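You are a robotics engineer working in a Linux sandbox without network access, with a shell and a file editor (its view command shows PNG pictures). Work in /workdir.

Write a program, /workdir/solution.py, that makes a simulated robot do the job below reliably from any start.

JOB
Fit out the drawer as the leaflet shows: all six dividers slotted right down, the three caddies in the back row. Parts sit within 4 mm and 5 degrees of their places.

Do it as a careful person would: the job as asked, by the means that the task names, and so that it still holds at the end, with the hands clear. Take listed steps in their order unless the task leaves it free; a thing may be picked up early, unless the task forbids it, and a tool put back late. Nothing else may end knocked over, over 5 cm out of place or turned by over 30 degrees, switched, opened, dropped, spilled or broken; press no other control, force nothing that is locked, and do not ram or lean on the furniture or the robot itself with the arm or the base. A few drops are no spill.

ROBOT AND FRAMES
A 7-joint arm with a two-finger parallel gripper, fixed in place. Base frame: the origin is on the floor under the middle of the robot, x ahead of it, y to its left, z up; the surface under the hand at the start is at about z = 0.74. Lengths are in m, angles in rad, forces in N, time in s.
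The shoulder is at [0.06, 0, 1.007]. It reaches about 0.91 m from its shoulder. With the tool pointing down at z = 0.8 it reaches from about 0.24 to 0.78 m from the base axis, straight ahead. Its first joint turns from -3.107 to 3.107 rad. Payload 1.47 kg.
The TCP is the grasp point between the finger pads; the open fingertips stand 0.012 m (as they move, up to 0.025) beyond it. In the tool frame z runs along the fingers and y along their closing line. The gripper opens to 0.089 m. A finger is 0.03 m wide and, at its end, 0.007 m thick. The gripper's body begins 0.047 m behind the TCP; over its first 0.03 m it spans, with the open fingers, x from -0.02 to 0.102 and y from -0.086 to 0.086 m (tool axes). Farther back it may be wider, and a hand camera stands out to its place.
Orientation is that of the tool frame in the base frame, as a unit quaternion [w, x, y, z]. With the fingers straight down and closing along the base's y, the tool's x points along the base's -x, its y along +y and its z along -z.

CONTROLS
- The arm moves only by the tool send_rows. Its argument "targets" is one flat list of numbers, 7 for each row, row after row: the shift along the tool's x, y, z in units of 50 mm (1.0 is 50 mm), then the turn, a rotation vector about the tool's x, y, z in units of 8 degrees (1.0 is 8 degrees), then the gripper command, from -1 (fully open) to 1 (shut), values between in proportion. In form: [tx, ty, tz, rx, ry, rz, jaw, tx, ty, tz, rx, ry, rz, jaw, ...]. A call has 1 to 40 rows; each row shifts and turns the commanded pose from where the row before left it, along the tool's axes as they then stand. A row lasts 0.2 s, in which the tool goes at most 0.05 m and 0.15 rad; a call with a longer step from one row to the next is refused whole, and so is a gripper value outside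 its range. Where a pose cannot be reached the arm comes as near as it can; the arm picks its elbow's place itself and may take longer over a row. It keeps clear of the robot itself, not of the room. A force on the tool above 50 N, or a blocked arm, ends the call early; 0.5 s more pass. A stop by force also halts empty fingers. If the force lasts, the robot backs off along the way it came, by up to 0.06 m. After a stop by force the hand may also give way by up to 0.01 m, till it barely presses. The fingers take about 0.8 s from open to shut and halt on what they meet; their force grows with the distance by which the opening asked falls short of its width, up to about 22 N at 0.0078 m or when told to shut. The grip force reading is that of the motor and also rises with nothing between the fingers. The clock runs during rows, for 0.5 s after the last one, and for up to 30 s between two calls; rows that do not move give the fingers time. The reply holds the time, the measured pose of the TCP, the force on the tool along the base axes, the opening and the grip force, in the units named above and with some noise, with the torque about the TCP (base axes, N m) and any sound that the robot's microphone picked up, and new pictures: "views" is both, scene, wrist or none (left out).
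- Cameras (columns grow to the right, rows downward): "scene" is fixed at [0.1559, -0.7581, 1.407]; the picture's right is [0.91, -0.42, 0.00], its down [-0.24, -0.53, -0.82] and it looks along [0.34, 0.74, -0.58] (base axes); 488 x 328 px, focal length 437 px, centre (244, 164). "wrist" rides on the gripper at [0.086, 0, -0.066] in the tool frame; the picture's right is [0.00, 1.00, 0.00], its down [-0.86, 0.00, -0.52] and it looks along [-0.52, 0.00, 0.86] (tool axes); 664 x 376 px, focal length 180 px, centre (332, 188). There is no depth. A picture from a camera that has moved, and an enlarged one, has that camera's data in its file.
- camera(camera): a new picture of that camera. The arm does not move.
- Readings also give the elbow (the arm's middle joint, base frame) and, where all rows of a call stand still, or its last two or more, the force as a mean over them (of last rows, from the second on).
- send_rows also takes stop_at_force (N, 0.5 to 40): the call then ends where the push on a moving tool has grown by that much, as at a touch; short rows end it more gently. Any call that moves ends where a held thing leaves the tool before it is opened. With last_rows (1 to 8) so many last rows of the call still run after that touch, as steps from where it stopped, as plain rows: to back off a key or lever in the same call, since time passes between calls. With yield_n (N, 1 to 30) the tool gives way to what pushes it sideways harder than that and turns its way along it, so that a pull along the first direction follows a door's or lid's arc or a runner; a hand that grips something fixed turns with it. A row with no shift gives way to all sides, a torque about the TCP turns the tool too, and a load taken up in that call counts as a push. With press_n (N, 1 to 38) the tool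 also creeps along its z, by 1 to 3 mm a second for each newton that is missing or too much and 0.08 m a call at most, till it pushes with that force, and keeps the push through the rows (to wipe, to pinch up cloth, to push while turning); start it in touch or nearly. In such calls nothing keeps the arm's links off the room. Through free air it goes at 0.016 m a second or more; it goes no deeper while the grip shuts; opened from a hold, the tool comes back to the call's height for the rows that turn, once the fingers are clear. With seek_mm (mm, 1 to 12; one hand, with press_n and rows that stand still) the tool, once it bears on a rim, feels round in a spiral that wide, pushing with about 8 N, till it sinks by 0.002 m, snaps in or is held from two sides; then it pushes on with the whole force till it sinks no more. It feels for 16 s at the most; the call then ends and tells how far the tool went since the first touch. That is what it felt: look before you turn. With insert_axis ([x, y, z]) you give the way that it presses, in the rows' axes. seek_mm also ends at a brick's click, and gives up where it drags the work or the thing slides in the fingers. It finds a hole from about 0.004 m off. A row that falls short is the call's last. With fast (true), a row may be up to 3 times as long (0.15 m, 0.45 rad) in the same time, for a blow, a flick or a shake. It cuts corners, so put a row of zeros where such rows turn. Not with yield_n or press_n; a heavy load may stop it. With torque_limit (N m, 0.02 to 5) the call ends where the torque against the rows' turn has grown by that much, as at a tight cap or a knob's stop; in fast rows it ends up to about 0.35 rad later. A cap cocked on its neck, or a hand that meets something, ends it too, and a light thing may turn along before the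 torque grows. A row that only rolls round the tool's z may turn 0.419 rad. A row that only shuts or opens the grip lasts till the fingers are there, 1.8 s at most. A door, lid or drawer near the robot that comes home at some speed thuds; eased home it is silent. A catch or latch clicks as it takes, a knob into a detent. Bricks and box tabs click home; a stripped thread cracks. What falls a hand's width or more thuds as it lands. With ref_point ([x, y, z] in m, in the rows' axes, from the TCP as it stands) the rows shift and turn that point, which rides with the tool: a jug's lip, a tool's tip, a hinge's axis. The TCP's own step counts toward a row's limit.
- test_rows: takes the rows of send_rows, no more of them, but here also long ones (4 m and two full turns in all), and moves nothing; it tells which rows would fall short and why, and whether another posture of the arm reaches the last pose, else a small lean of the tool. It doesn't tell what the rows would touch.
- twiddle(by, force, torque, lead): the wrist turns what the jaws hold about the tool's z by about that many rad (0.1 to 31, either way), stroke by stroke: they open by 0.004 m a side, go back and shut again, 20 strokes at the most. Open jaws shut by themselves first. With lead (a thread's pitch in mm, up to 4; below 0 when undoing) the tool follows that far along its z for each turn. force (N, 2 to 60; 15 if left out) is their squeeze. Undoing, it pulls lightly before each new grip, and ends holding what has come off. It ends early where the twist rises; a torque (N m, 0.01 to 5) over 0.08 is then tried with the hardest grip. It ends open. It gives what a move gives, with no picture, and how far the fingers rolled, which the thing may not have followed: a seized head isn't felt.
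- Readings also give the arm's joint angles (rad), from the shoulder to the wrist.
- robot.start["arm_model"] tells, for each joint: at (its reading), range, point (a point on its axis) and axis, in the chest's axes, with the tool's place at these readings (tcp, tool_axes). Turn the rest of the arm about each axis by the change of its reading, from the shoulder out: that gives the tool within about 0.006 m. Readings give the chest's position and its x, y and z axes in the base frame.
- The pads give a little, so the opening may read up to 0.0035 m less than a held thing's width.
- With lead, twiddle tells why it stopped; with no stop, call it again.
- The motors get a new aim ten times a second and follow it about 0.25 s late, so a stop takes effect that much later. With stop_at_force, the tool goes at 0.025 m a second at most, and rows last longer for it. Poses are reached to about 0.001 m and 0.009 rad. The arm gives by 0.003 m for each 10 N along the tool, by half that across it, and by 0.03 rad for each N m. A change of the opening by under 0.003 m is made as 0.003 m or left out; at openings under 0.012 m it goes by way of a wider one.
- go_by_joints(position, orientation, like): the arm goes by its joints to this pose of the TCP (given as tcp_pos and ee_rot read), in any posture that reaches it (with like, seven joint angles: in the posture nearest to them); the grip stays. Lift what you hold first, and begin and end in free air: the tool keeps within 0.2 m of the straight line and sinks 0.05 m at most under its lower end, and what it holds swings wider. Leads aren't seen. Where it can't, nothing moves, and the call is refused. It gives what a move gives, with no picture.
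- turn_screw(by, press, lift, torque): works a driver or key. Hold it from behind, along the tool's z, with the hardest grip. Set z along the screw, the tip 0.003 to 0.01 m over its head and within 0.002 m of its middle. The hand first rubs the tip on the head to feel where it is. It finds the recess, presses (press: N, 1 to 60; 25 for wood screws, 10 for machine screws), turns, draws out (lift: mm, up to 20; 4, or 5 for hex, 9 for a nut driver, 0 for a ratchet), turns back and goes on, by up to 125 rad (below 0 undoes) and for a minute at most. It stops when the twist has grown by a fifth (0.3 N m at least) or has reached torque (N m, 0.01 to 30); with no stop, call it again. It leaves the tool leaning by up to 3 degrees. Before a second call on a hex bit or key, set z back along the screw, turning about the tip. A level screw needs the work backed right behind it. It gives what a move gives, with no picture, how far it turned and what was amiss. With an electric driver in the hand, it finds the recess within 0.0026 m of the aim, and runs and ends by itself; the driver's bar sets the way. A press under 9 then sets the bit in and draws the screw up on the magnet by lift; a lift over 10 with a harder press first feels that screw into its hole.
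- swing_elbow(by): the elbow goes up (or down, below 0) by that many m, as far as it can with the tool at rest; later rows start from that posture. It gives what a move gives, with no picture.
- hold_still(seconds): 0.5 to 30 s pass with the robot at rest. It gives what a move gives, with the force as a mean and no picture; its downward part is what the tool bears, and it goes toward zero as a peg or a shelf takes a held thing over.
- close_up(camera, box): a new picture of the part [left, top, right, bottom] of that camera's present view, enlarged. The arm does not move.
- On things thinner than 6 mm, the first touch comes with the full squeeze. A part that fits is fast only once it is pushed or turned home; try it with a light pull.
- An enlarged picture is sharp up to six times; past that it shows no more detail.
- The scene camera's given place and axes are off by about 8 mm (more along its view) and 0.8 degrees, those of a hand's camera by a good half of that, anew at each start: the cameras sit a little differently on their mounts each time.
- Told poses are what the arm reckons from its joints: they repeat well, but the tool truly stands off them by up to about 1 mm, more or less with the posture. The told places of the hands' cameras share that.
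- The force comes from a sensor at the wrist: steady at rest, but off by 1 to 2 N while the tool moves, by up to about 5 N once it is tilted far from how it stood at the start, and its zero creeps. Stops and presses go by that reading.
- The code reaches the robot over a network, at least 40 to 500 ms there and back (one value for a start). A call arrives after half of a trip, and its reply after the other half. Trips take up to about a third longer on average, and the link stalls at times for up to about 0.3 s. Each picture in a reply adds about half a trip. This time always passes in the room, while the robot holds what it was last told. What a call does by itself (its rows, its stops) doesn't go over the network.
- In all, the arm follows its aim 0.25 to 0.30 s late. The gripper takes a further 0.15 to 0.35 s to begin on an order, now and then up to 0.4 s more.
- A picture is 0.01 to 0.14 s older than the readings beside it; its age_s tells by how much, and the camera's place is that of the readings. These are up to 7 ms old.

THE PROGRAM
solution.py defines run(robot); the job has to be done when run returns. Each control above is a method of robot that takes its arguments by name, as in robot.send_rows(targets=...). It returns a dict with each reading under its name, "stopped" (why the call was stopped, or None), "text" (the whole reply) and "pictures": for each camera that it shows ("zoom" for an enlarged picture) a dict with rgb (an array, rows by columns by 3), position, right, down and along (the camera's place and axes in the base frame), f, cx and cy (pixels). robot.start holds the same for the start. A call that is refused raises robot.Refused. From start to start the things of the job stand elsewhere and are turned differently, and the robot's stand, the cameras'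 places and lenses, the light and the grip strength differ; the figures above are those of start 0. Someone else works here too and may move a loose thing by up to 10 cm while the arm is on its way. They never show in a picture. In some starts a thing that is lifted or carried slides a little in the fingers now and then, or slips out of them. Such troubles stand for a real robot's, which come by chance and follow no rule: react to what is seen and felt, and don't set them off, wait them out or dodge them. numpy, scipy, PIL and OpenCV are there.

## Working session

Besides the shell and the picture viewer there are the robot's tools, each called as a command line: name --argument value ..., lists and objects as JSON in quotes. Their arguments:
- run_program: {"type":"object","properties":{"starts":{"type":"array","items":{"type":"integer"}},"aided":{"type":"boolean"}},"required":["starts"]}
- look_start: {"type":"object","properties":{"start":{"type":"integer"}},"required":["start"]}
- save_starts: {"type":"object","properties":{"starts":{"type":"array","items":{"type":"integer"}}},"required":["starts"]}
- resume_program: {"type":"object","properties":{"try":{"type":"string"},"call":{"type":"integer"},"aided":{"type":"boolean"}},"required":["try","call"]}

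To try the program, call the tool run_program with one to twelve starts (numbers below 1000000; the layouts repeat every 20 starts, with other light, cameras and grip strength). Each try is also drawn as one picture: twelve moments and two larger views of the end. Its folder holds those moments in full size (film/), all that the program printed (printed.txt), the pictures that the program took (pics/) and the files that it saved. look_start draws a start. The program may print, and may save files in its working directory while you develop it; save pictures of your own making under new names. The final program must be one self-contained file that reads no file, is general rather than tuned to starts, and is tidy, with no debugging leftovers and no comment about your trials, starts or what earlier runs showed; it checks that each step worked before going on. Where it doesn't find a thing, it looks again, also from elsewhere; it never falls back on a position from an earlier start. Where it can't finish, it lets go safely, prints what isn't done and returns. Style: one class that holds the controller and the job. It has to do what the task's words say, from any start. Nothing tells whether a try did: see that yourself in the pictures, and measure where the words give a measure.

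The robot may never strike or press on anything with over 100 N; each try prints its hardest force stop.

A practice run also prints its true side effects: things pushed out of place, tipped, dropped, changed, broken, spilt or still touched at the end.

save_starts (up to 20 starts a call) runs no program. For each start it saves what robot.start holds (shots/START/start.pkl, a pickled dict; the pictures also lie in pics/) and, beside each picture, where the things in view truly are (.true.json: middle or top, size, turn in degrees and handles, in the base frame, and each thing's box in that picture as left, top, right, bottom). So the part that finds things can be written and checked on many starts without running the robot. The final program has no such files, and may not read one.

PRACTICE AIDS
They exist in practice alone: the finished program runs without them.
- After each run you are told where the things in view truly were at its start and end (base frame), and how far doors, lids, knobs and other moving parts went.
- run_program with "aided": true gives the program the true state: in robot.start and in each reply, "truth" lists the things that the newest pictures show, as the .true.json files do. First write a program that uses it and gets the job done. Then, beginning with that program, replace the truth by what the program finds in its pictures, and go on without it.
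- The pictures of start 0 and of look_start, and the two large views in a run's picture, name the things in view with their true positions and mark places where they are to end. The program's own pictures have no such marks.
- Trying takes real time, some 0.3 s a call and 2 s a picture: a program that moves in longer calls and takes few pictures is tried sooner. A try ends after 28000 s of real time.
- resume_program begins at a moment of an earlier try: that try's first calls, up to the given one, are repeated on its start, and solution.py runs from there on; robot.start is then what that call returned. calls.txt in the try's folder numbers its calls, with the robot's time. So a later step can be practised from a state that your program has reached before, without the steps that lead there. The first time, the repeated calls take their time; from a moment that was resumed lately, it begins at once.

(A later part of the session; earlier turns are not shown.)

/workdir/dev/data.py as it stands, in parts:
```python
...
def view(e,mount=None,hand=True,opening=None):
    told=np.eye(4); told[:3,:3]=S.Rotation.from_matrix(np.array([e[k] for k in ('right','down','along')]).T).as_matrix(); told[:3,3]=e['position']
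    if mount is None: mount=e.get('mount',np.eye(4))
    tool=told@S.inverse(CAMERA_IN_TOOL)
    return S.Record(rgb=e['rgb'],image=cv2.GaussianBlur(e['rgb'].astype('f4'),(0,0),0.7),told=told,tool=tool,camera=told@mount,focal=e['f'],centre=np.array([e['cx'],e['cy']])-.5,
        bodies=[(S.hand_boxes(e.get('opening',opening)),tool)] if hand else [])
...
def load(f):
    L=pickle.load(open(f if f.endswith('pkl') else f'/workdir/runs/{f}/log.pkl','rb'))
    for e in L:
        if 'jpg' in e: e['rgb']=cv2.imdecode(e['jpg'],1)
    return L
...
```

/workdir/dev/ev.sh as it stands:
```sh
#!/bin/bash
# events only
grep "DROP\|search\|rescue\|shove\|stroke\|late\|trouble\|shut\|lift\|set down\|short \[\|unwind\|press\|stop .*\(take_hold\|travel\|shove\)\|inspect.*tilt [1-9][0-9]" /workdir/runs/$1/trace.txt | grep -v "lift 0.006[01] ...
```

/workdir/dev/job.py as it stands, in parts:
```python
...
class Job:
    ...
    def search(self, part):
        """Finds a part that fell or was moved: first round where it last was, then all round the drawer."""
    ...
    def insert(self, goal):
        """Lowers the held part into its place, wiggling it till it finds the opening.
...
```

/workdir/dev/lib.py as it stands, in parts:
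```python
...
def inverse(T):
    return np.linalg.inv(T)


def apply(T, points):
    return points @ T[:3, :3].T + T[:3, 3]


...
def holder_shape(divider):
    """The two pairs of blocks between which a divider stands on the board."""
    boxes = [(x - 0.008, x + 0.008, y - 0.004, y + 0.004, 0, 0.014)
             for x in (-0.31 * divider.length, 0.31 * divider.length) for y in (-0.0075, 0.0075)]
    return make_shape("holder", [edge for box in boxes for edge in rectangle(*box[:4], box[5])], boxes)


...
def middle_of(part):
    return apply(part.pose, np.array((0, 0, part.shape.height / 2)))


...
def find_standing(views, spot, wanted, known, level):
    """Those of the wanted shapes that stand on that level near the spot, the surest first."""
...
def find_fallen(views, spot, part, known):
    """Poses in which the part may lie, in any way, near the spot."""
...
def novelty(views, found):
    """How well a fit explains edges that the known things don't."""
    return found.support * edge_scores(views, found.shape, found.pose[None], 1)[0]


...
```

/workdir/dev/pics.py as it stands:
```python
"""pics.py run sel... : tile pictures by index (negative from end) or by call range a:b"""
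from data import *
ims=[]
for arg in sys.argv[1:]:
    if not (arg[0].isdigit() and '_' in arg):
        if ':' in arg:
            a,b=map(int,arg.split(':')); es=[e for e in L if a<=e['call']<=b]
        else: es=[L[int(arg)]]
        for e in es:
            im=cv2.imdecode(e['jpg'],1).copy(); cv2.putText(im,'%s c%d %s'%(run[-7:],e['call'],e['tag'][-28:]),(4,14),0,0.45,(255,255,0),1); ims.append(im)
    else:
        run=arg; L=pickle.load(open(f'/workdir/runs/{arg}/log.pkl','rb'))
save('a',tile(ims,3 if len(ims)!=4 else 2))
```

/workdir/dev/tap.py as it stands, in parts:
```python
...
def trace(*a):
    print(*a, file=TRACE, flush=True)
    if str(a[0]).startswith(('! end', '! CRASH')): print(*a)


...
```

```bash
cd /workdir/dev; cat show.py | head -40; python pics.py 046_start1 39:56; cat t15.py | head -70; ls -la --time-style=+%H:%M t*.py | awk '{print $6,$7}' | tr '\n' ' '
```

```text
import sys, pickle
sys.path.insert(0,'/workdir')
import numpy as np, cv2
def tile(ims, cols):
    h=max(i.shape[0] for i in ims); w=max(i.shape[1] for i in ims)
    rows=(len(ims)+cols-1)//cols
    out=np.zeros((rows*h,cols*w,3),np.uint8)
    for k,i in enumerate(ims):
        if i.ndim==2: i=np.dstack([i]*3)
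        out[k//cols*h:k//cols*h+i.shape[0],k%cols*w:k%cols*w+i.shape[1]]=np.clip(i,0,255)
    return out
def save(name,im): cv2.imwrite('/workdir/v/'+name+'.png',np.clip(im,0,255).astype(np.uint8)[...,::-1] if im.ndim==3 else np.clip(im,0,255).astype(np.uint8))
def outline(S,im,view,shape,T,bodies=(),colour=(0,255,0),k=1):
    P=S.apply(T,shape.points); px,d=S.project(view,P)
    ok=~S.hidden(P,view.camera[:3,3],list(bodies)+[(shape.boxes,T)]+view.bodies)&(d>0.02)
    for p in px[ok]:
        if abs(p).max()<5000: cv2.circle(im,(int(((p[0]+.5)*k-.5)*16),int(((p[1]+.5)*k-.5)*16)),12,colour,-1,cv2.LINE_AA,4)
    return im
from data import *
import re
BY={s.name:s for s in S.SHAPES}
for run in sorted(glob.glob('/workdir/runs/%s_*'%sys.argv[1])):
    L=pickle.load(open(run+'/log.pkl','rb')); out=[]
    picks=[i for i,e in enumerate(L) if e['tag'].endswith('pick_up')]
    for i,j in zip(picks,picks[1:]+[len(L)]):
        e=L[i]
        if not e['held'][0].startswith(sys.argv[2]) or not L[i+1]['held']: continue
        d=S.untwist(S.inverse(e['held'][1])@L[i+1]['held'][1])*1000
        n=sum(g['tag'].endswith('insert') for g in L[i:j])//2
        out.append('%5.1f,%4.1f,%4.1f:%d'%(d[0],d[1],d[2],n))
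    print(run[-2:],' '.join(out))
01:53 t1.py 04:35 t10.py 03:10 t11.py 03:10 t12.py 03:19 t13.py 04:35 t14.py 04:21 t15.py 04:22 t16.py 05:05 t17.py 05:07 t18.py 08:53 t19.py 01:54 t2.py 05:44 t20.py 06:20 t21.py 08:53 t22.py 08:24 t23.py 08:26 t24.py 08:54 t25.py 02:07 t3.py 02:04 t4.py 02:05 t5.py 02:06 t6.py 02:35 t7.py 02:36 t8.py 03:07 t9.py 09:13 tap.py 
```

View /workdir/v/a.png

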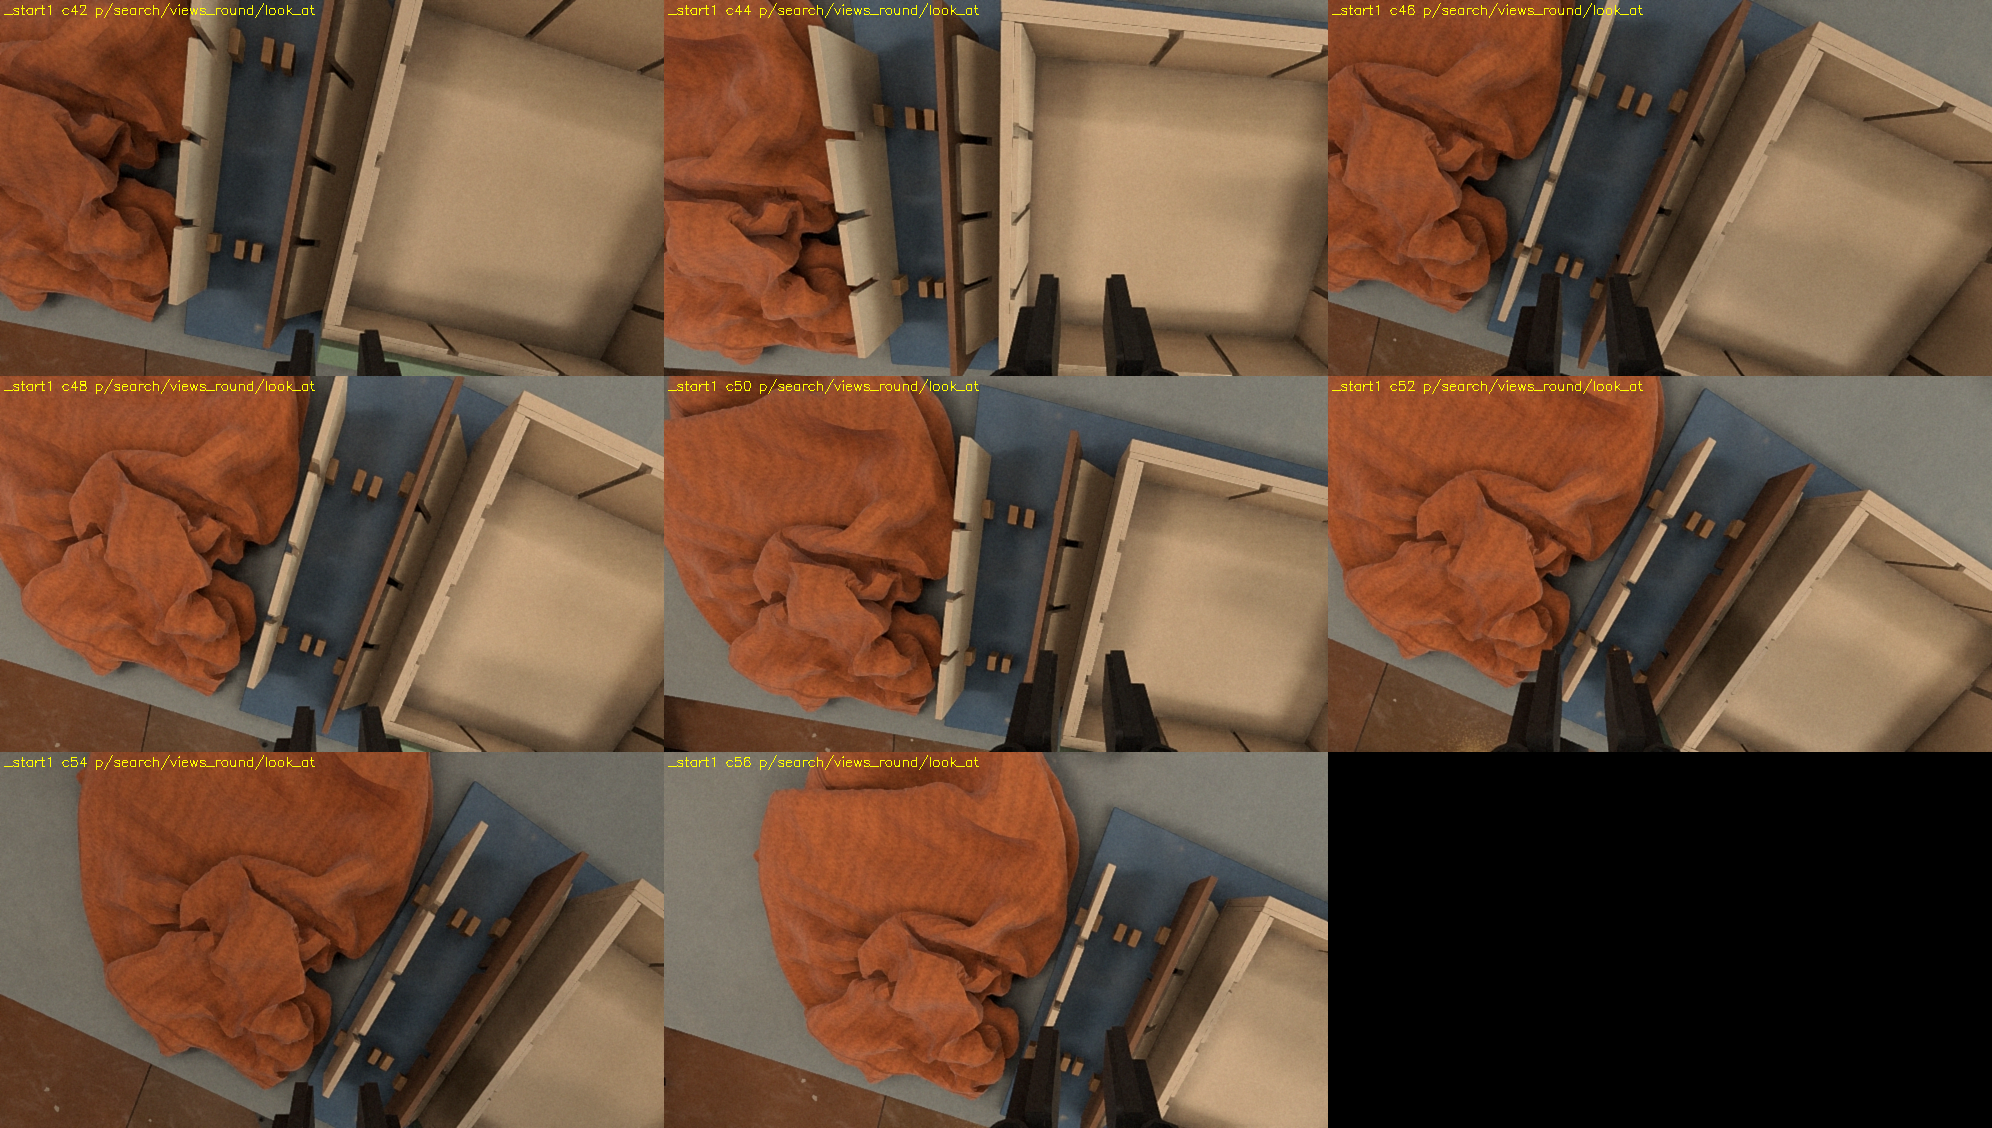

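```bash
cd /workdir/dev; cat t14.py; echo -----; cat mkdrops.py; echo ----; cat t20.py | head -40; ls -la drops.pkl; du -sh /workdir/runs; df -h /workdir | tail -1
```

```text
import sys, pickle, time, types, numpy as np, os
os.chdir('/tmp'); sys.path.insert(0,'/workdir'); sys.path.insert(0,'/workdir/dev')
import solution as S
S.trace=lambda *a: print('     ',*a)
BY={s.name:s for s in S.SHAPES}
D=pickle.load(open('/workdir/dev/drops.pkl','rb')); P=pickle.load(open('/workdir/dev/dropposes.pkl','rb'))
sel=[int(a) for a in sys.argv[1:]]
def make(k):
    d=D[k]; e=d['es'][0]; name,spot=e['note']; sh=BY[name]
    j=S.Job.__new__(S.Job); j.drawer=e['drawer']; j.holders=d['holders']; j.held=None; j.shoulder=np.array([0.06,0,1.007]); j.aim=j.tool=e['tool']
    j.parts=[S.Record(shape=BY[n],pose=T,lost=T is None,stand=T,place=None,rests=[]) for n,T in e['parts']]
    for i,p in enumerate([p for p in j.parts if p.shape is S.CADDY]): p.stand=j.drawer@S.upright((-0.128+0.116*i,-0.284,0),np.pi/2)
    part=[p for p in j.parts if p.lost and p.shape is sh][-1]; part.pose=P[k]; part.lost=False
    j.reachable=lambda *g: True
    places=[pl for s,pl in S.STEPS if s is sh and not any(not p.lost and p is not part and np.linalg.norm(p.pose[:3,3]-(j.drawer@pl)[:3,3])<0.01 for p in j.parts)]
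    return j,part,(places or [pl for s,pl in S.STEPS if s is sh])[0]
if __name__=='__main__':
  for k in sel or sorted(P):
    if k==3: continue
    j,part,place=make(k)
    part.place=place; L=S.inverse(j.drawer)@part.pose
    print(k,part.shape.name,'mid',np.round(S.apply(S.inverse(j.drawer),S.middle_of(part))*1000),'x',L[:3,0],'z',L[:3,2])
    for n in range(4):
        t=time.time()
        if j.plan(part): break
        r=j.plan_rescue(part)
        if not r: print('      NO WAY %.1fs'%(time.time()-t)); break
        part.pose=r[1]; part.rests.append(r[1])
-----
from data import *
D=[]
for run in sorted(glob.glob('../runs/019_*')):
    L=[e for e in load(run.split('/')[-1]) if e.get('note')]
    for i in range(0,len(L),3):
        es=L[i:i+3]
        for e in es: e.pop('rgb')
        D.append(dict(run=run.split('/')[-1],es=es))
L=load('018_start6')[-3:]
for e in L:
    e.pop('rgb'); e['note']=('caddy',np.array([0.33,-0.27,0.78])); e['parts']=[(n,(None if n=='caddy' and P[1,3]<-0.15 else P)) for n,P in e['parts']]
D.append(dict(run='018_start6',es=L))
pickle.dump(D,open('drops.pkl','wb'))
ims=[]
for k,d in enumerate(D):
    e=d['es'][0]; im=cv2.imdecode(e['jpg'],1); im=cv2.resize(im,(400,226),interpolation=cv2.INTER_AREA)
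    cv2.putText(im,'%d %s'%(k,e['note'][0][:6]),(3,16),0,0.6,(255,255,0),2); ims.append(im)
print(len(D)); save('a',tile(ims[:16],4)); save('b',tile(ims[16:],4))
----
from t19 import *
from collections import Counter
for a in sys.argv[1:]:
    j,part=make(a); describe(j,part); C=Counter(); good=[]
    for h in S.holds_on(part.shape.pinches):
        T=part.pose@h.approach; tilt=np.arccos(-T[2,2])
        if tilt>S.MAX_TILT: continue
        why=('far ' if j.stretch(T)>S.REACH else '')
        body=S.apply(S.inverse(j.drawer)@T,S.hand_points(h.opening)[S.hand_points(h.opening)[:,2]<-0.047])
        if (body[:,2]<np.maximum(0.03,2*(body[:,0]-0.18))).any(): why+='body '
        P=S.apply(T,S.hand_points(h.opening))
        if P[:,2].min()<min(j.drawer[2,3],S.heights(part.shape,part.pose).min()): why+='floor '
        why+=' '.join(sorted({('self' if t is part else t.shape.name) for t in j.things() if S.inside(P,S.bodies_of([t]),S.MM).any()}))
        if not why and not j.has_way(T,h.opening,part,j.things()): why='way'
        C[(round(h.width*1000),why)]+=1
        if not why: good.append((round(h.width*1000),round(tilt/S.DEG),h.grasp[:3,2].round(2).tolist()))
    print(C.most_common(14)); print(len(good),good[:12])
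-rw-r--r-- 1 agent agent 37825472 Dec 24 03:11 drops.pkl
7.3G	/workdir/runs
/dev/vda        252G  8.8G   73G  11% /
```

```bash
cd /workdir/dev; cat t19.py | head -30; cat > mksearch.py <<'EOF'
"""collects search triplets with truth"""
from data import *
import re, os
BY={s.name:s for s in S.SHAPES}
D=[]
for path in sorted(glob.glob('../runs/0[2-9]*')):
    run=path.split('/')[-1]
    if not os.path.exists(path+'/log.pkl') or run<'024': continue
    try: L=pickle.load(open(path+'/log.pkl','rb'))
    except Exception as x: continue
    idx=[i for i,e in enumerate(L) if 'search/views_round' in e['tag']]
    if not idx or not L[idx[0]].get('truth') or 'parts' not in L[idx[0]]: continue
    tints={}
    for l in open(path+'/trace.txt'):
        m=re.match(r'found (.*?) \[.*\[(.*)\]',l)
        if m: tints[m[1]]=[float(v) for v in m[2].split()]
    if not tints: continue
    stands=[next((x['parts'][k][1] for x in L if x.get('parts') and x['parts'][k][1] is not None),None) for k in range(9)]
    i=0; n=0
    while i+2<len(idx):
        a=idx[i]
        if idx[i+2]!=a+2: i+=1; continue
        i+=3
        if a+3>=len(L) or not L[a+3].get('note'): continue
        es=L[a:a+3]; name,spot=L[a+3]['note']
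        state=L[a+3]; parts=es[2]['parts']
        lost=[k for k,(nm,P) in enumerate(parts) if P is None and nm==name]
        if not lost: continue
        parts=[(nm,None if P is None else state['parts'][k][1]) for k,(nm,P) in enumerate(parts)]
        mids=[S.apply(P,np.array((0,0,BY[nm].height/2))) for nm,P in parts if P is not None and nm==name]
        tr=[[t for t in e['truth'] or [] if t['name'].endswith(name) and all(np.linalg.norm((np.array(t['centre'])-m)[:2])>0.008 or abs(t['centre'][2]-m[2])>0.02 for m in mids)] for e in es]
        seen=[t[0] for t in tr if t]
        D.append(dict(run=run,call=es[0]['call'],es=es,name=name,spot=spot,parts=parts,drawer=state['drawer'],stands=stands,tint=np.array(tints.get(name,[-.28,-.28])),truth=seen[0] if seen else None,nseen=len(seen),found='inspect' in state['tag']))
        n+=1
    print(run,n,end='; ',flush=True)
os.makedirs('/tmp/ss',exist_ok=True)
for k,d in enumerate(D): pickle.dump(d,open('/tmp/ss/%03d.pkl'%k,'wb'))
pickle.dump([{k:v for k,v in d.items() if k!='es'} for d in D],open('/tmp/ss/index.pkl','wb'))
print(len(D))
EOF
python mksearch.py
```

```text
"""t19.py RUN[:call] ... offline planner on the last state of runs"""
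import sys, time, numpy as np, os
os.chdir('/tmp'); sys.path.insert(0,'/workdir'); sys.path.insert(0,'/workdir/dev')
import solution as S, state
S.trace=lambda *a: print('     ',*a)
exec(state.RESTORE,S.__dict__)
def make(arg):
    run,*c=arg.split(':'); s=state.state(run,*map(int,c))
    j=S.Job.__new__(S.Job); todo=S.restore(j,s); j.aim=j.tool=np.array(s['tool']); j.reachable=lambda *g: True
    sh,place=todo[0]
    part=max((p for p in j.parts if p.shape is sh and not p.done),key=lambda p:S.apart(sh,p.pose,p.stand)+p.lost); part.place=place
    if part.lost:
        cache=f'/workdir/dev/cache_{arg}.npy'
        if not os.path.exists(cache):
            import data
            L=[e for e in data.load(run) if e['call']<=s['call']]; V=[data.view(e) for e in L if 'views_round' in e['tag']][-3:]; spot=L[-1]['note'][1]; known=j.things()
            found=[f for lv in (0,S.FLOOR,-S.BOARD) for f in S.find_standing(V,spot,[sh],known,j.drawer[2,3]+lv)]+S.find_fallen(V,spot,part,known)
            T=max(found,key=lambda f:S.novelty(V,f)).pose
            np.save(cache,S.refine([data.view(e) for e in L[-2:]],sh,T,known,S.FREE,S.flips(sh),doubt=.8).pose)
        part.pose=np.load(cache); part.lost=False
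    return j,part
def describe(j,part):
    L=S.inverse(j.drawer)@part.pose
    print(part.shape.name,'mid',np.round(S.apply(S.inverse(j.drawer),S.middle_of(part))*1000),'x',L[:3,0],'z',L[:3,2],'r %.2f'%np.hypot(*part.pose[:2,3]))
def solve(j,part):
    describe(j,part)
    for n in range(5):
        t=time.time()
        if j.plan(part): print('      OK'); return True
        if r:=j.plan_rescue(part): part.pose=r[2].settled
026_start21 1; 026_start24 2; 029_start21 1; 029_start24 2; 029_start29 2; 030_start21 1; 030_start22 1; 030_start27 1; 039_start0 7; 039_start1 8; 039_start2 5; 039_start4 7; 039_start5 5; 039_start6 2; 039_start7 2; 039_start8 1; 046_start1 6; 046_start10 10; 046_start12 16; 046_start18 54; 046_start5 39; 046_start7 32; 205
```

```bash
cd /workdir/dev; cat > t30.py <<'EOF'
"""offline search evaluation"""
import os; os.environ['OMP_NUM_THREADS']=os.environ['OPENBLAS_NUM_THREADS']='1'
from data import *
cv2.setNumThreads(1)
BY={s.name:s for s in S.SHAPES}
IDX=pickle.load(open('/tmp/ss/index.pkl','rb'))
def case(k):
    d=pickle.load(open('/tmp/ss/%03d.pkl'%k,'rb'))
    for e in d['es']: e['rgb']=cv2.imdecode(e['jpg'],1)
    V=[view(e) for e in d['es']]
    known=[S.Record(shape=S.DRAWER,pose=d['drawer'])]+[S.Record(shape=S.holder_shape(BY[n]),pose=st) for (n,P),st in zip(d['parts'],d['stands']) if n!='caddy' and st is not None]
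    known+=[S.Record(shape=BY[n],pose=P) for n,P in d['parts'] if P is not None]
    part=S.Record(shape=BY[d['name']],tint=d['tint'],pose=None)
    return d,V,known,part
def err(d,f):
    return np.linalg.norm(S.middle_of(f)-d['truth']['centre'])*1000 if d['truth'] else 999
def near(d): return d['truth'] is not None and d['nseen']>=2 and np.linalg.norm((np.array(d['truth']['centre'])-d['spot'])[:2])<0.15
def one(k):
    d,V,known,part=case(k); t=time.process_time()
    if hasattr(S,'find_lost'): found=S.find_lost(V,d['spot'],part,known)
    else:
        found=[f for lv in (0,S.FLOOR,-S.BOARD) for f in S.find_standing(V,d['spot'],[part.shape],known,d['drawer'][2,3]+lv)]+S.find_fallen(V,d['spot'],part,known)
        found.sort(key=lambda f:-S.novelty(V,f))
    return k,[(round(err(d,f)),round(f.support,2),f.count,round(S.novelty(V,f),2)) for f in found[:3]],time.process_time()-t
if __name__=='__main__':
    from multiprocessing import Pool
    a=sys.argv[1:]
    if a and a[0]=='pos': ks=[k for k,d in enumerate(IDX) if near(d)]
    elif a and a[0]=='neg': ks=[k for k,d in enumerate(IDX) if not near(d)]
    else: ks=list(map(int,a))
    if a and a[0] in('pos','neg') and len(a)>1: ks=ks[::int(a[1])]
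    ok=0; T=0
    with Pool(2) as p:
        for k,r,t in p.imap(one,ks):
            d=IDX[k]; good=bool(r) and r[0][0]<10; ok+=good; T+=t
            if not good and (r or near(d)) or len(ks)<25: print(k,d['run'],d['call'],d['name'][:6],'near' if near(d) else 'far',d['truth'] and np.round(S.apply(S.inverse(d['drawer']),np.array(d['truth']['centre']))*1000),[tuple(map(float,x)) for x in r],flush=True)
    print(ok,'of',len(ks),'cpu/case %.1f'%(T/len(ks)))
EOF
python - <<'EOF'
import sys; sys.path.insert(0,'/workdir/dev')
from t30 import *
print(sum(near(d) for d in IDX), len(IDX))
for k,d in enumerate(IDX):
    if near(d) and not d['found']: print(k,d['run'],d['call'],d['name'][:6],np.round(S.apply(S.inverse(d['drawer']),np.array(d['truth']['centre']))*1000),d['nseen'])
print(IDX[60]['truth'])
EOF
```

```text
182 205
13 039_start0 277 short  [ -72. -181.   40.] 3
31 039_start4 74 long d [ -7. 199.  28.] 3
38 039_start5 74 long d [ -6. 199.  27.] 3
48 046_start1 42 long d [ -7. 169.  25.] 3
49 046_start1 48 long d [ -7. 169.  25.] 3
55 046_start10 111 long d [ -5. 168.  26.] 3
192 046_start7 684 middle [ -13. -163.   28.] 3
194 046_start7 707 middle [ -96. -164.   28.] 3
195 046_start7 713 middle [ -95. -164.   28.] 3
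204 046_start7 782 middle [ -96. -164.   28.] 3
{'name': 'long divider', 'centre': [0.312, 0.559, 0.773], 'size': [0.243, 0.006, 0.056], 'yaw': 45.0, 'tilt': 35, 'foot_top_z': [0.749, 0.798]}
```

```bash
cd /workdir/dev; time python t30.py pos 2>&1 | tail -50
```

```text
Still running in the background as job /tmp/bash_jobs.1000/04346a817d5b (pid 11005).
```

```bash
cd /workdir; bash dev/ev.sh 046_start5 1 75 | grep -v search
```

```text
 lift 0.0061 -0.1
 DROP long d 39
 rescue cost 53 rest tilt 0 [ 20. -144. 66.] w 6 open 0.024 tilts [30, 0] tcp [ 0. 0. 65.5] z [ 0. 0. -1.]
 shut 0.0109 [0.9, 5.0, 0.5]
 lift 0.0099 1.8
 lift 0.0093 1.2
 stop 58 129.4 MAIN/do_step/rescue/lift/move stopped in row 6: the force on the tool changed by as much a []
! trouble 132.6 long divider the long divider didn't come up freely
 inspect 0.43 139 at [ -9.99 181.22 41.68] tilt 30
 rescue cost 67 rest tilt 0 [ 20. -144. 66.] w 6 open 0.024 tilts [30, 0] tcp [-36. 0. 65.5] z [ 0. 0. -1.]
 shut 0.0109 [0.4, 5.1, -0.2]
 lift 0.0102 1.8
 lift 0.0093 1.7
 stop 82 192.2 MAIN/do_step/rescue/lift/move stopped in row 7: the force on the tool changed by as much a []
! trouble 195.1 long divider the long divider didn't come up freely
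 inspect 0.36 102 at [ -5.44 184.65 42.49] tilt 27
 inspect 0.81 190 at [ -8.62 191.43 17.24] tilt 90
 shove press_n [ 0. -9. 0.] tip [ -8.39 219.43 25.32] y [-0.01 -1. 0. ] lean 0 to [-10.86 187.59 17.45] 90
 stroke [-0.1, 1.9, 3.0] [ 0.54 -0. -5.35]
 inspect 0.84 173 at [ -7.78 189.22 17.32] tilt 91
 shove press_n [51. 0. 0.01] tip [ -7.73 217.22 24.98] y [-0. -1. 0.] lean 0 to [ 45.08 190.71 17.04] 90
 stroke [-1.9, -0.3, 3.8] [ 0.13 0.57 -5.11]
 inspect 0.84 173 at [ 0.48 190.48 17.84] tilt 91
 shove press_n [ 0. -9. 0.] tip [ 0.52 218.48 25.42] y [-0. -1. 0.] lean 0 to [ 1.05 175.8 17.72] 90
 stroke [0.4, 1.4, 1.7] [ 0.16 1.05 -5.12]
 inspect 0.89 183 at [ 0.44 189.6 17.82] tilt 91
 shove press_n [ 0. -9. 0.] tip [ 0.47 217.61 30.48] y [-0. -1. 0.] lean 30 to [ 1. 175.78 17.91] 90
 stroke [-0.6, 2.3, 3.7] [ 2.32 1.1 -2.4 ]
 inspect 0.89 185 at [ 0.35 189.61 17.52] tilt 90
 shove press_n [ 0. -9. 0.] tip [ 0.41 217.62 30.3 ] y [-0. -1. 0.] lean 30 to [ 0.74 176.02 17.74] 90
 stroke [-0.1, 2.0, 3.3] [ 1.92 0.42 -2.38]
 inspect 0.85 172 at [ 0.45 189.41 17.6 ] tilt 91
 shove press_n [ 0. -9. 0.] tip [ 0.5 217.42 30.27] y [-1. 0. -0.] lean 30 to [ 0.94 175.81 17.59] 90
 stroke [0.4, 0.6, 0.9] [-0.23 -2.21 -2.52]
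 inspect 0.89 181 at [ 0.42 189.5 17.82] tilt 91
 shove press_n [ 0. -9. 0.] tip [ 0.48 217.51 30.42] y [-1. 0. -0.] lean 30 to [ 0.98 176.02 17.79] 90
 stroke [0.1, 0.8, 0.9] [-0.07 -1.6 -2.46]
 inspect 0.86 175 at [ 0.53 189.43 17.32] tilt 90
 shove press_n [ 0. -9. 0.] tip [ 0.6 217.44 30.07] y [ 0. 1. -0.] lean 30 to [ 0.45 175.97 17.49] 90
 stroke [0.1, 3.9, 5.8] [-1.02 1.59 -2.22]
 inspect 0.88 182 at [ 0.46 189.44 17.91] tilt 91
 shove press_n [ 0. -9. 0.] tip [ 0.5 217.44 30.49] y [ 0. 1. -0.] lean 30 to [ 0.8 175.9 17.8] 90
 stroke [0.6, 3.7, 5.4] [-2. 1.21 -2.31]
 inspect 0.83 172 at [ 0.45 189.37 17.15] tilt 90
 shove press_n [36. 0. 0.01] tip [ 0.51 217.38 25.06] y [-0. -1. 0.] lean 0 to [ 38.05 190.87 17.48] 90
 stroke [-1.9, 0.7, 4.1] [-0.51 -0.34 -5.03]
 inspect 0.88 183 at [ 0.43 189.57 17.41] tilt 90
 shove press_n [36. 0. 0.01] tip [ 0.49 217.57 30.17] y [-0. -1. 0.] lean 30 to [ 38.05 190.95 17.7 ] 90
 stroke [0.4, 0.3, 0.9] [ 0.75 0.12 -1.34]
 inspect 0.83 170 at [ 0.52 189.48 17.56] tilt 90
 shove press_n [36. 0. 0.01] tip [ 0.57 217.49 30.31] y [-0. -1. 0.] lean 30 to [ 38.11 190.83 17.52] 90
 stroke [0.1, 0.7, -0.1] [ 1.13 0.09 -1.56]
 inspect 0.91 185 at [ 0.38 189.74 18.12] tilt 91
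 shove press_n [36. 0. 0.01] tip [ 0.42 217.74 30.61] y [-1. 0. -0.] lean 30 to [ 37.96 191.16 17.89] 90
 stroke [-2.0, 0.6, 4.9] [-0.35 -2.48 -2.39]
 inspect 0.89 183 at [ 0.39 189.66 18.14] tilt 91
 shove press_n [36. 0. 0.01] tip [ 0.43 217.66 30.58] y [-1. 0. -0.] lean 30 to [ 38.03 191.1 17.83] 90
 stroke [-1.7, 0.7, 3.7] [ 0.61 -2.24 -2.72]
```

```bash
cat /tmp/bash_jobs.1000/04346a817d5b/stdout
```

```text
(no output)
```

```bash
cd /workdir; bash dev/ev.sh 046_start12 1 200 | grep -v "search\|lift" | sed -n 22,80p
```

```text
 inspect 0.89 266 at [-57.39 0.9 69.08] tilt 91
 rescue cost 54 rest tilt 0 [-124. -0. 66.] w 6 open 0.05 tilts [46, 0] tcp [ 0. 0. 46.5] z [ 0. 0. -1.]
 shut 0.0229 [0.7, 0.6, 19.1]
 set down [-0.01 -0.92 4.79] 0.0061 [-0.1, 0.0, 1.7]
 DROP middle 320
 inspect 0.87 203 at [ 18.17 -191.6 12.48] tilt 45
 shove stop_at_force [51. -0. -0.01] tip [ -97.55 -176.03 19.35] y [ 0. -1. 0.] lean 0 to [ 69.98 -191.24 9.67] 44
 stop 335 658.3 MAIN/do_step/shove/move stopped in row 9: the force on the tool changed by as much a []
 stroke [-0.4, -0.2, -0.1] [-45.08 -0.9 -1.02]
 inspect 0.89 213 at [ 39.55 -191.58 12.42] tilt 45
 shove stop_at_force [24. -0. -0.] tip [ -77.01 -177.99 23.06] y [ 0. -1. 0.] lean 0 to [ 63.27 -191.32 10.26] 44
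 stop 352 700.3 MAIN/do_step/shove/move stopped in row 4: the force on the tool changed by as much a []
 stroke [0.1, 0.1, 0.4] [-38.71 -0.56 -1.39]
 inspect 0.90 216 at [ 39.49 -191.69 12.39] tilt 45
 shove stop_at_force [24. -0. -0.] tip [ -76.97 -190.09 23.17] y [ 0. 1. -0.] lean 15 to [ 63.29 -191.46 10.47] 45
 stop 369 753.0 MAIN/do_step/shove/move stopped in row 4: the force on the tool changed by as much a []
 stroke [-0.5, 0.2, 0.4] [-38.41 -0.51 -0.55]
 inspect 0.87 213 at [ 39.6 -191.6 12.39] tilt 45
 shove stop_at_force [24. -0. -0.] tip [ -77.44 -184.01 28.81] y [ 0. 1. -0.] lean 30 to [ 62.34 -191.5 10.35] 45
 stop 386 811.3 MAIN/do_step/shove/move stopped in row 4: the force on the tool changed by as much a []
 stroke [0.0, 0.3, 0.3] [-38.32 -0.38 -0.05]
 inspect 0.87 216 at [ 39.6 -191.69 12.31] tilt 45
 shove stop_at_force [24. -0. -0.] tip [ -78.81 -166.01 33. ] y [ 0. -1. 0.] lean 30 to [ 61.55 -191.56 10.95] 45
 stop 403 862.5 MAIN/do_step/shove/move stopped in row 2: the force on the tool changed by as much a []
 stroke [0.3, -0.3, 0.2] [-43.12 -0.44 -0.53]
 inspect 0.88 215 at [ 39.79 -191.92 12.34] tilt 46
 shove stop_at_force [24. -0. -0.] tip [ -78.71 -174.26 42.67] y [ 0. 1. -0.] lean 45 to [ 61.77 -191.69 11.04] 45
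 stroke [0.3, 0.2, 1.3] [ 0.33 -0.13 0.4 ]
 inspect 0.95 209 at [ 40.05 -191.62 11.99] tilt 46
 rescue cost -21 rest tilt 0 [-33.02 267.28 -1.15] w 6 open 0.014 tilts [0, 0] tcp [ 0. 0. 46.5] z [ 0. 0. -1.]
 shut 0.0061 [0.6, -0.3, 0.2]
 set down [-1.24 -0.05 0.31] 0.0061 [0.1, -0.1, 0.9]
 inspect 0.84 218 at [ 40. -191.96 12.38] tilt 46
 shove stop_at_force [24. -0. -0.] tip [ -79.66 -164.24 21.2 ] y [ 1. -0. -0.] lean 30 to [ 61.84 -191.77 12.84] 45
 stop 453 1041.8 MAIN/do_step/shove/move stopped in row 4: the force on the tool changed by as much a []
 stroke [-1.4, -0.2, 0.9] [-36.39 0.49 1.15]
 inspect 0.87 220 at [ 40.03 -192.03 12.34] tilt 46
 shove stop_at_force [24. -0. -0.] tip [ -79.63 -164.44 21.16] y [ 1. -0. -0.] lean 30 to [ 61.95 -191.87 12.67] 46
 stop 470 1097.9 MAIN/do_step/shove/move stopped in row 5: the force on the tool changed by as much a []
 stroke [-1.1, -0.1, 1.1] [-36.13 -0.48 0.1 ]
 inspect 0.86 220 at [ 40. -192.14 12.41] tilt 46
 rescue cost -8 rest tilt 0 [ 0. 47. 62.] w 55 open 0.063 tilts [0, 0] tcp [ 0. -18. 32.9] z [ 0. 0. -1.]
 shut 0.0551 [-0.7, 0.3, 0.9]
 set down [ 0.33 -0.52 -0.15] 0.0551 [-0.4, 0.5, 1.0]
 inspect 0.85 221 at [ 39.97 -192.06 12.38] tilt 46
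 rescue cost -20 rest tilt 0 [ -1.99 227.18 0.3 ] w 6 open 0.014 tilts [0, 0] tcp [ 0. 0. 46.5] z [ 0. 0. -1.]
 shut 0.0061 [1.1, -0.3, 0.2]
 set down [ 0.18 0.6 -0.09] 0.0061 [0.1, -0.3, 1.5]
 inspect 0.86 221 at [ 39.96 -191.99 12.42] tilt 46
```

```bash
cat /tmp/bash_jobs.1000/04346a817d5b/stdout; ps aux | grep t30 | head; cd /workdir/dev; python pics.py 046_start12 344:349 440:446
```

```text
agent    11229  0.0  0.0   4320  2644 ?        S    11:48   0:00 grep t30
```

View /workdir/v/a.png

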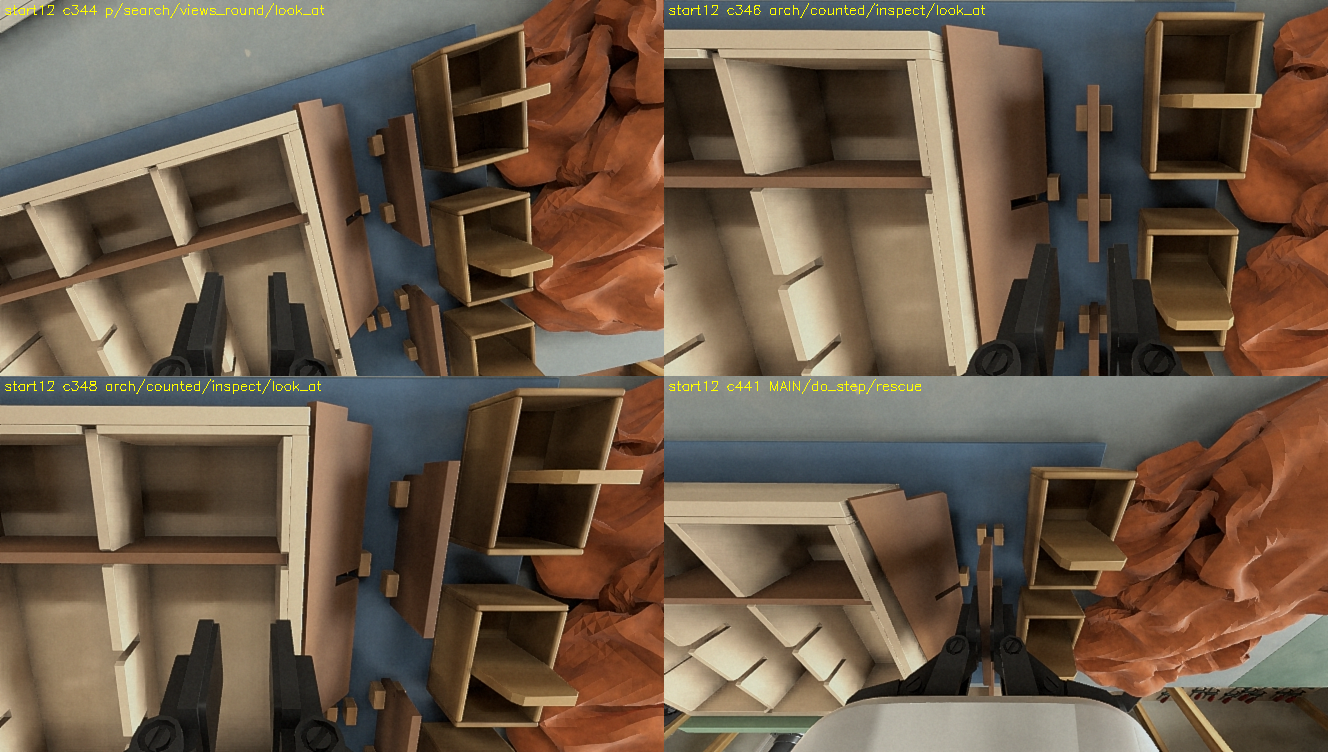

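```bash
cd /workdir; cat > dev/strokes.py <<'EOF'
import re,sys,glob,numpy as np
num=lambda s:np.array([float(v) for v in s.split()])
for f in sorted(glob.glob('/workdir/runs/%s*/trace.txt'%sys.argv[1])):
    at=None; pend=None; name=''
    for l in open(f):
        if l.startswith(' DROP'): name=l.split()[1][:4]+l.split()[-1]
        m=re.search(r'inspect .* ([01]\.\d\d) \d+ at \[(.*?)\] tilt (\d+)',l)
        if m and float(m[1])>=0.65:
            new=num(m[2])
            if pend is not None: print(f[14:25],name,pend,'from',at.round().astype(int),tilt,'moved',(new-at).round().astype(int)); pend=None
            at=new; tilt=m[3]
        m=re.search(r'shove (\w+) \[(.*?)\].*lean (\d+)',l)
        if m: pend='%s %s l%s'%(m[1][:4],num(m[2]).round().astype(int)[:2],m[3])
EOF
python dev/strokes.py 046 | sed 's/  */ /g; s/046_start//'
```

```text
12 long39 stop [24 0] l0 from [ -5 168 0] 17 moved [30 -4 0]
12 long126 stop [36 0] l0 from [ -7 163 0] 0 moved [52 -1 0]
12 midd320 stop [51 0] l0 from [ 18 -192 12] 45 moved [21 0 0]
12 midd320 stop [24 0] l0 from [ 40 -192 12] 45 moved [0 0 0]
12 midd320 stop [24 0] l15 from [ 39 -192 12] 45 moved [0 0 0]
12 midd320 stop [24 0] l30 from [ 40 -192 12] 45 moved [0 0 0]
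12 midd320 stop [24 0] l30 from [ 40 -192 12] 45 moved [0 0 0]
12 midd320 stop [24 0] l45 from [ 40 -192 12] 46 moved [0 0 0]
12 midd320 stop [24 0] l30 from [ 40 -192 12] 46 moved [0 0 0]
12 midd320 stop [24 0] l30 from [ 40 -192 12] 46 moved [0 0 0]
18 long39 stop [36 0] l0 from [ -6 151 0] 6 moved [44 5 0]
18 long144 stop [36 0] l0 from [ -7 154 0] 0 moved [44 0 0]
18 full230 pres [ 0 24] l0 from [ -8 155 17] 90 moved [1 5 0]
18 full230 pres [-11 11] l0 from [ -7 160 17] 90 moved [1 0 0]
18 full230 pres [-11 11] l0 from [ -6 160 17] 91 moved [0 0 0]
18 full230 pres [-11 11] l30 from [ -7 160 17] 90 moved [0 0 0]
18 full230 pres [ 0 15] l0 from [ -7 160 17] 90 moved [0 0 0]
18 full230 pres [ 0 15] l30 from [ -7 160 17] 90 moved [1 0 0]
18 full230 pres [-11 11] l30 from [ -6 160 17] 90 moved [1 0 0]
18 full230 pres [-11 11] l30 from [ -5 160 17] 90 moved [-4 6 19]
18 midd453 pres [51 0] l0 from [ 12 -158 17] 90 moved [20 0 0]
18 midd453 pres [24 0] l0 from [ 32 -158 17] 90 moved [ 4 0 -1]
18 midd453 pres [36 0] l30 from [ 36 -158 16] 87 moved [9 0 1]
18 midd453 pres [15 0] l0 from [ 45 -159 17] 90 moved [0 0 0]
18 midd453 pres [15 0] l30 from [ 44 -159 17] 90 moved [0 0 0]
18 midd453 pres [15 0] l30 from [ 44 -159 17] 90 moved [0 0 0]
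18 midd453 pres [15 0] l30 from [ 44 -159 17] 90 moved [0 0 0]
18 midd453 pres [15 0] l30 from [ 44 -159 17] 90 moved [0 0 0]
18 midd453 pres [15 0] l30 from [ 44 -159 17] 90 moved [0 0 0]
18 midd453 stop [15 0] l0 from [ 44 -159 17] 90 moved [30 1 -5]
18 midd453 pres [9 0] l0 from [ 74 -158 12] 82 moved [ 7 0 -1]
18 midd713 pres [69 0] l0 from [ -7 -156 16] 89 moved [49 -1 1]
18 midd713 pres [15 0] l0 from [ 42 -157 17] 90 moved [ 2 1 -2]
18 midd713 pres [15 0] l0 from [ 44 -157 15] 86 moved [ 0 -1 2]
18 midd713 pres [15 0] l30 from [ 44 -157 17] 90 moved [ 0 0 -1]
18 midd713 pres [15 0] l30 from [ 44 -157 16] 87 moved [1 0 1]
18 midd713 pres [15 0] l30 from [ 45 -157 17] 90 moved [14 1 -1]
18 midd713 pres [24 0] l30 from [ 59 -156 16] 90 moved [21 3 -3]
18 shor961 pres [69 0] l0 from [ 40 -151 17] 89 moved [36 -1 -4]
18 shor961 pres [24 0] l0 from [ 90 -154 11] 90 moved [ 4 -1 0]
18 shor961 pres [24 0] l0 from [ 94 -155 11] 90 moved [1 0 0]
18 shor961 pres [24 0] l30 from [ 95 -155 11] 90 moved [0 1 0]
18 shor961 pres [24 0] l30 from [ 95 -154 10] 89 moved [0 0 0]
18 shor961 stop [24 0] l45 from [ 95 -154 10] 89 moved [ 9 2 -6]
18 shor961 pres [6 6] l0 from [ 104 -153 4] 91 moved [ 0 0 -2]
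18 shor961 pres [6 6] l0 from [ 104 -153 3] 89 moved [0 0 5]
18 shor961 pres [ 6 -6] l0 from [ 104 -152 8] 90 moved [ 0 -1 -4]
18 shor961 pres [ 6 -6] l0 from [ 104 -153 4] 91 moved [ 0 0 -2]
18 shor961 pres [6 6] l30 from [ 104 -152 4] 91 moved [0 0 0]
18 shor961 pres [6 6] l30 from [ 104 -152 4] 91 moved [0 0 0]
18 shor961 pres [ 6 -6] l30 from [ 104 -153 4] 91 moved [0 0 0]
18 shor961 pres [ 6 -6] l30 from [ 104 -152 4] 91 moved [0 0 0]
5/ long39 pres [ 0 -9] l0 from [ -9 191 17] 90 moved [ 1 -2 0]
5/ long39 pres [51 0] l0 from [ -8 189 17] 91 moved [8 1 1]
5/ long39 pres [ 0 -9] l0 from [ 0 190 18] 91 moved [ 0 -1 0]
5/ long39 pres [ 0 -9] l30 from [ 0 190 18] 91 moved [0 0 0]
5/ long39 pres [ 0 -9] l30 from [ 0 190 18] 90 moved [0 0 0]
5/ long39 pres [ 0 -9] l30 from [ 0 189 18] 91 moved [0 0 0]
5/ long39 pres [ 0 -9] l30 from [ 0 190 18] 91 moved [0 0 0]
5/ long39 pres [ 0 -9] l30 from [ 1 189 17] 90 moved [0 0 1]
5/ long39 pres [ 0 -9] l30 from [ 0 189 18] 91 moved [ 0 0 -1]
5/ long39 pres [36 0] l0 from [ 0 189 17] 90 moved [0 0 0]
5/ long39 pres [36 0] l30 from [ 0 190 17] 90 moved [0 0 0]
5/ long39 pres [36 0] l30 from [ 1 189 18] 90 moved [0 0 1]
5/ long39 pres [36 0] l30 from [ 0 190 18] 91 moved [0 0 0]
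5/ long39 pres [36 0] l30 from [ 0 190 18] 91 moved [0 0 0]
5/ long39 pres [36 0] l30 from [ 0 190 18] 91 moved [0 0 0]
5/ long39 pres [-6 -6] l0 from [ 0 190 17] 90 moved [-1 -1 0]
5/ long39 pres [51 0] l30 from [ 0 189 18] 91 moved [1 0 0]
5/ long39 stop [36 0] l45 from [ 0 190 18] 91 moved [18 0 -1]
5/ long39 stop [24 0] l45 from [ 18 190 17] 90 moved [23 1 -1]
5/ long497 stop [36 0] l0 from [ -9 206 0] 0 moved [51 -1 0]
5/ midd654 pres [69 0] l0 from [ -10 -161 17] 90 moved [6 0 0]
5/ midd654 pres [69 0] l0 from [ -5 -161 17] 90 moved [2 2 0]
5/ midd654 pres [69 0] l30 from [ -3 -159 17] 90 moved [10 0 0]
5/ midd654 pres [51 0] l30 from [ 7 -159 17] 90 moved [9 0 0]
5/ midd654 pres [51 0] l15 from [ 16 -159 17] 90 moved [38 0 0]
5/ midd654 pres [9 0] l0 from [ 54 -159 17] 90 moved [7 0 0]
7/ long39 pres [-51 0] l0 from [-10 199 18] 90 moved [-15 0 0]
7/ long39 pres [-36 0] l0 from [-25 199 18] 90 moved [0 0 0]
7/ long39 pres [-36 0] l30 from [-25 199 18] 90 moved [0 0 0]
7/ long39 pres [-36 0] l30 from [-24 199 18] 90 moved [0 1 0]
7/ long39 pres [-51 0] l30 from [-24 200 18] 90 moved [-1 0 0]
7/ long39 pres [-36 0] l30 from [-25 200 18] 90 moved [0 1 0]
7/ long39 pres [-36 0] l30 from [-24 201 17] 90 moved [ 0 -2 0]
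7/ long39 pres [-36 0] l30 from [-24 199 18] 90 moved [ 0 -1 0]
7/ long39 stop [-51 0] l45 from [-24 199 18] 90 moved [-42 0 -1]
7/ midd671 stop [-69 0] l15 from [ -12 -167 4] 19 moved [ 74 214 58]
```

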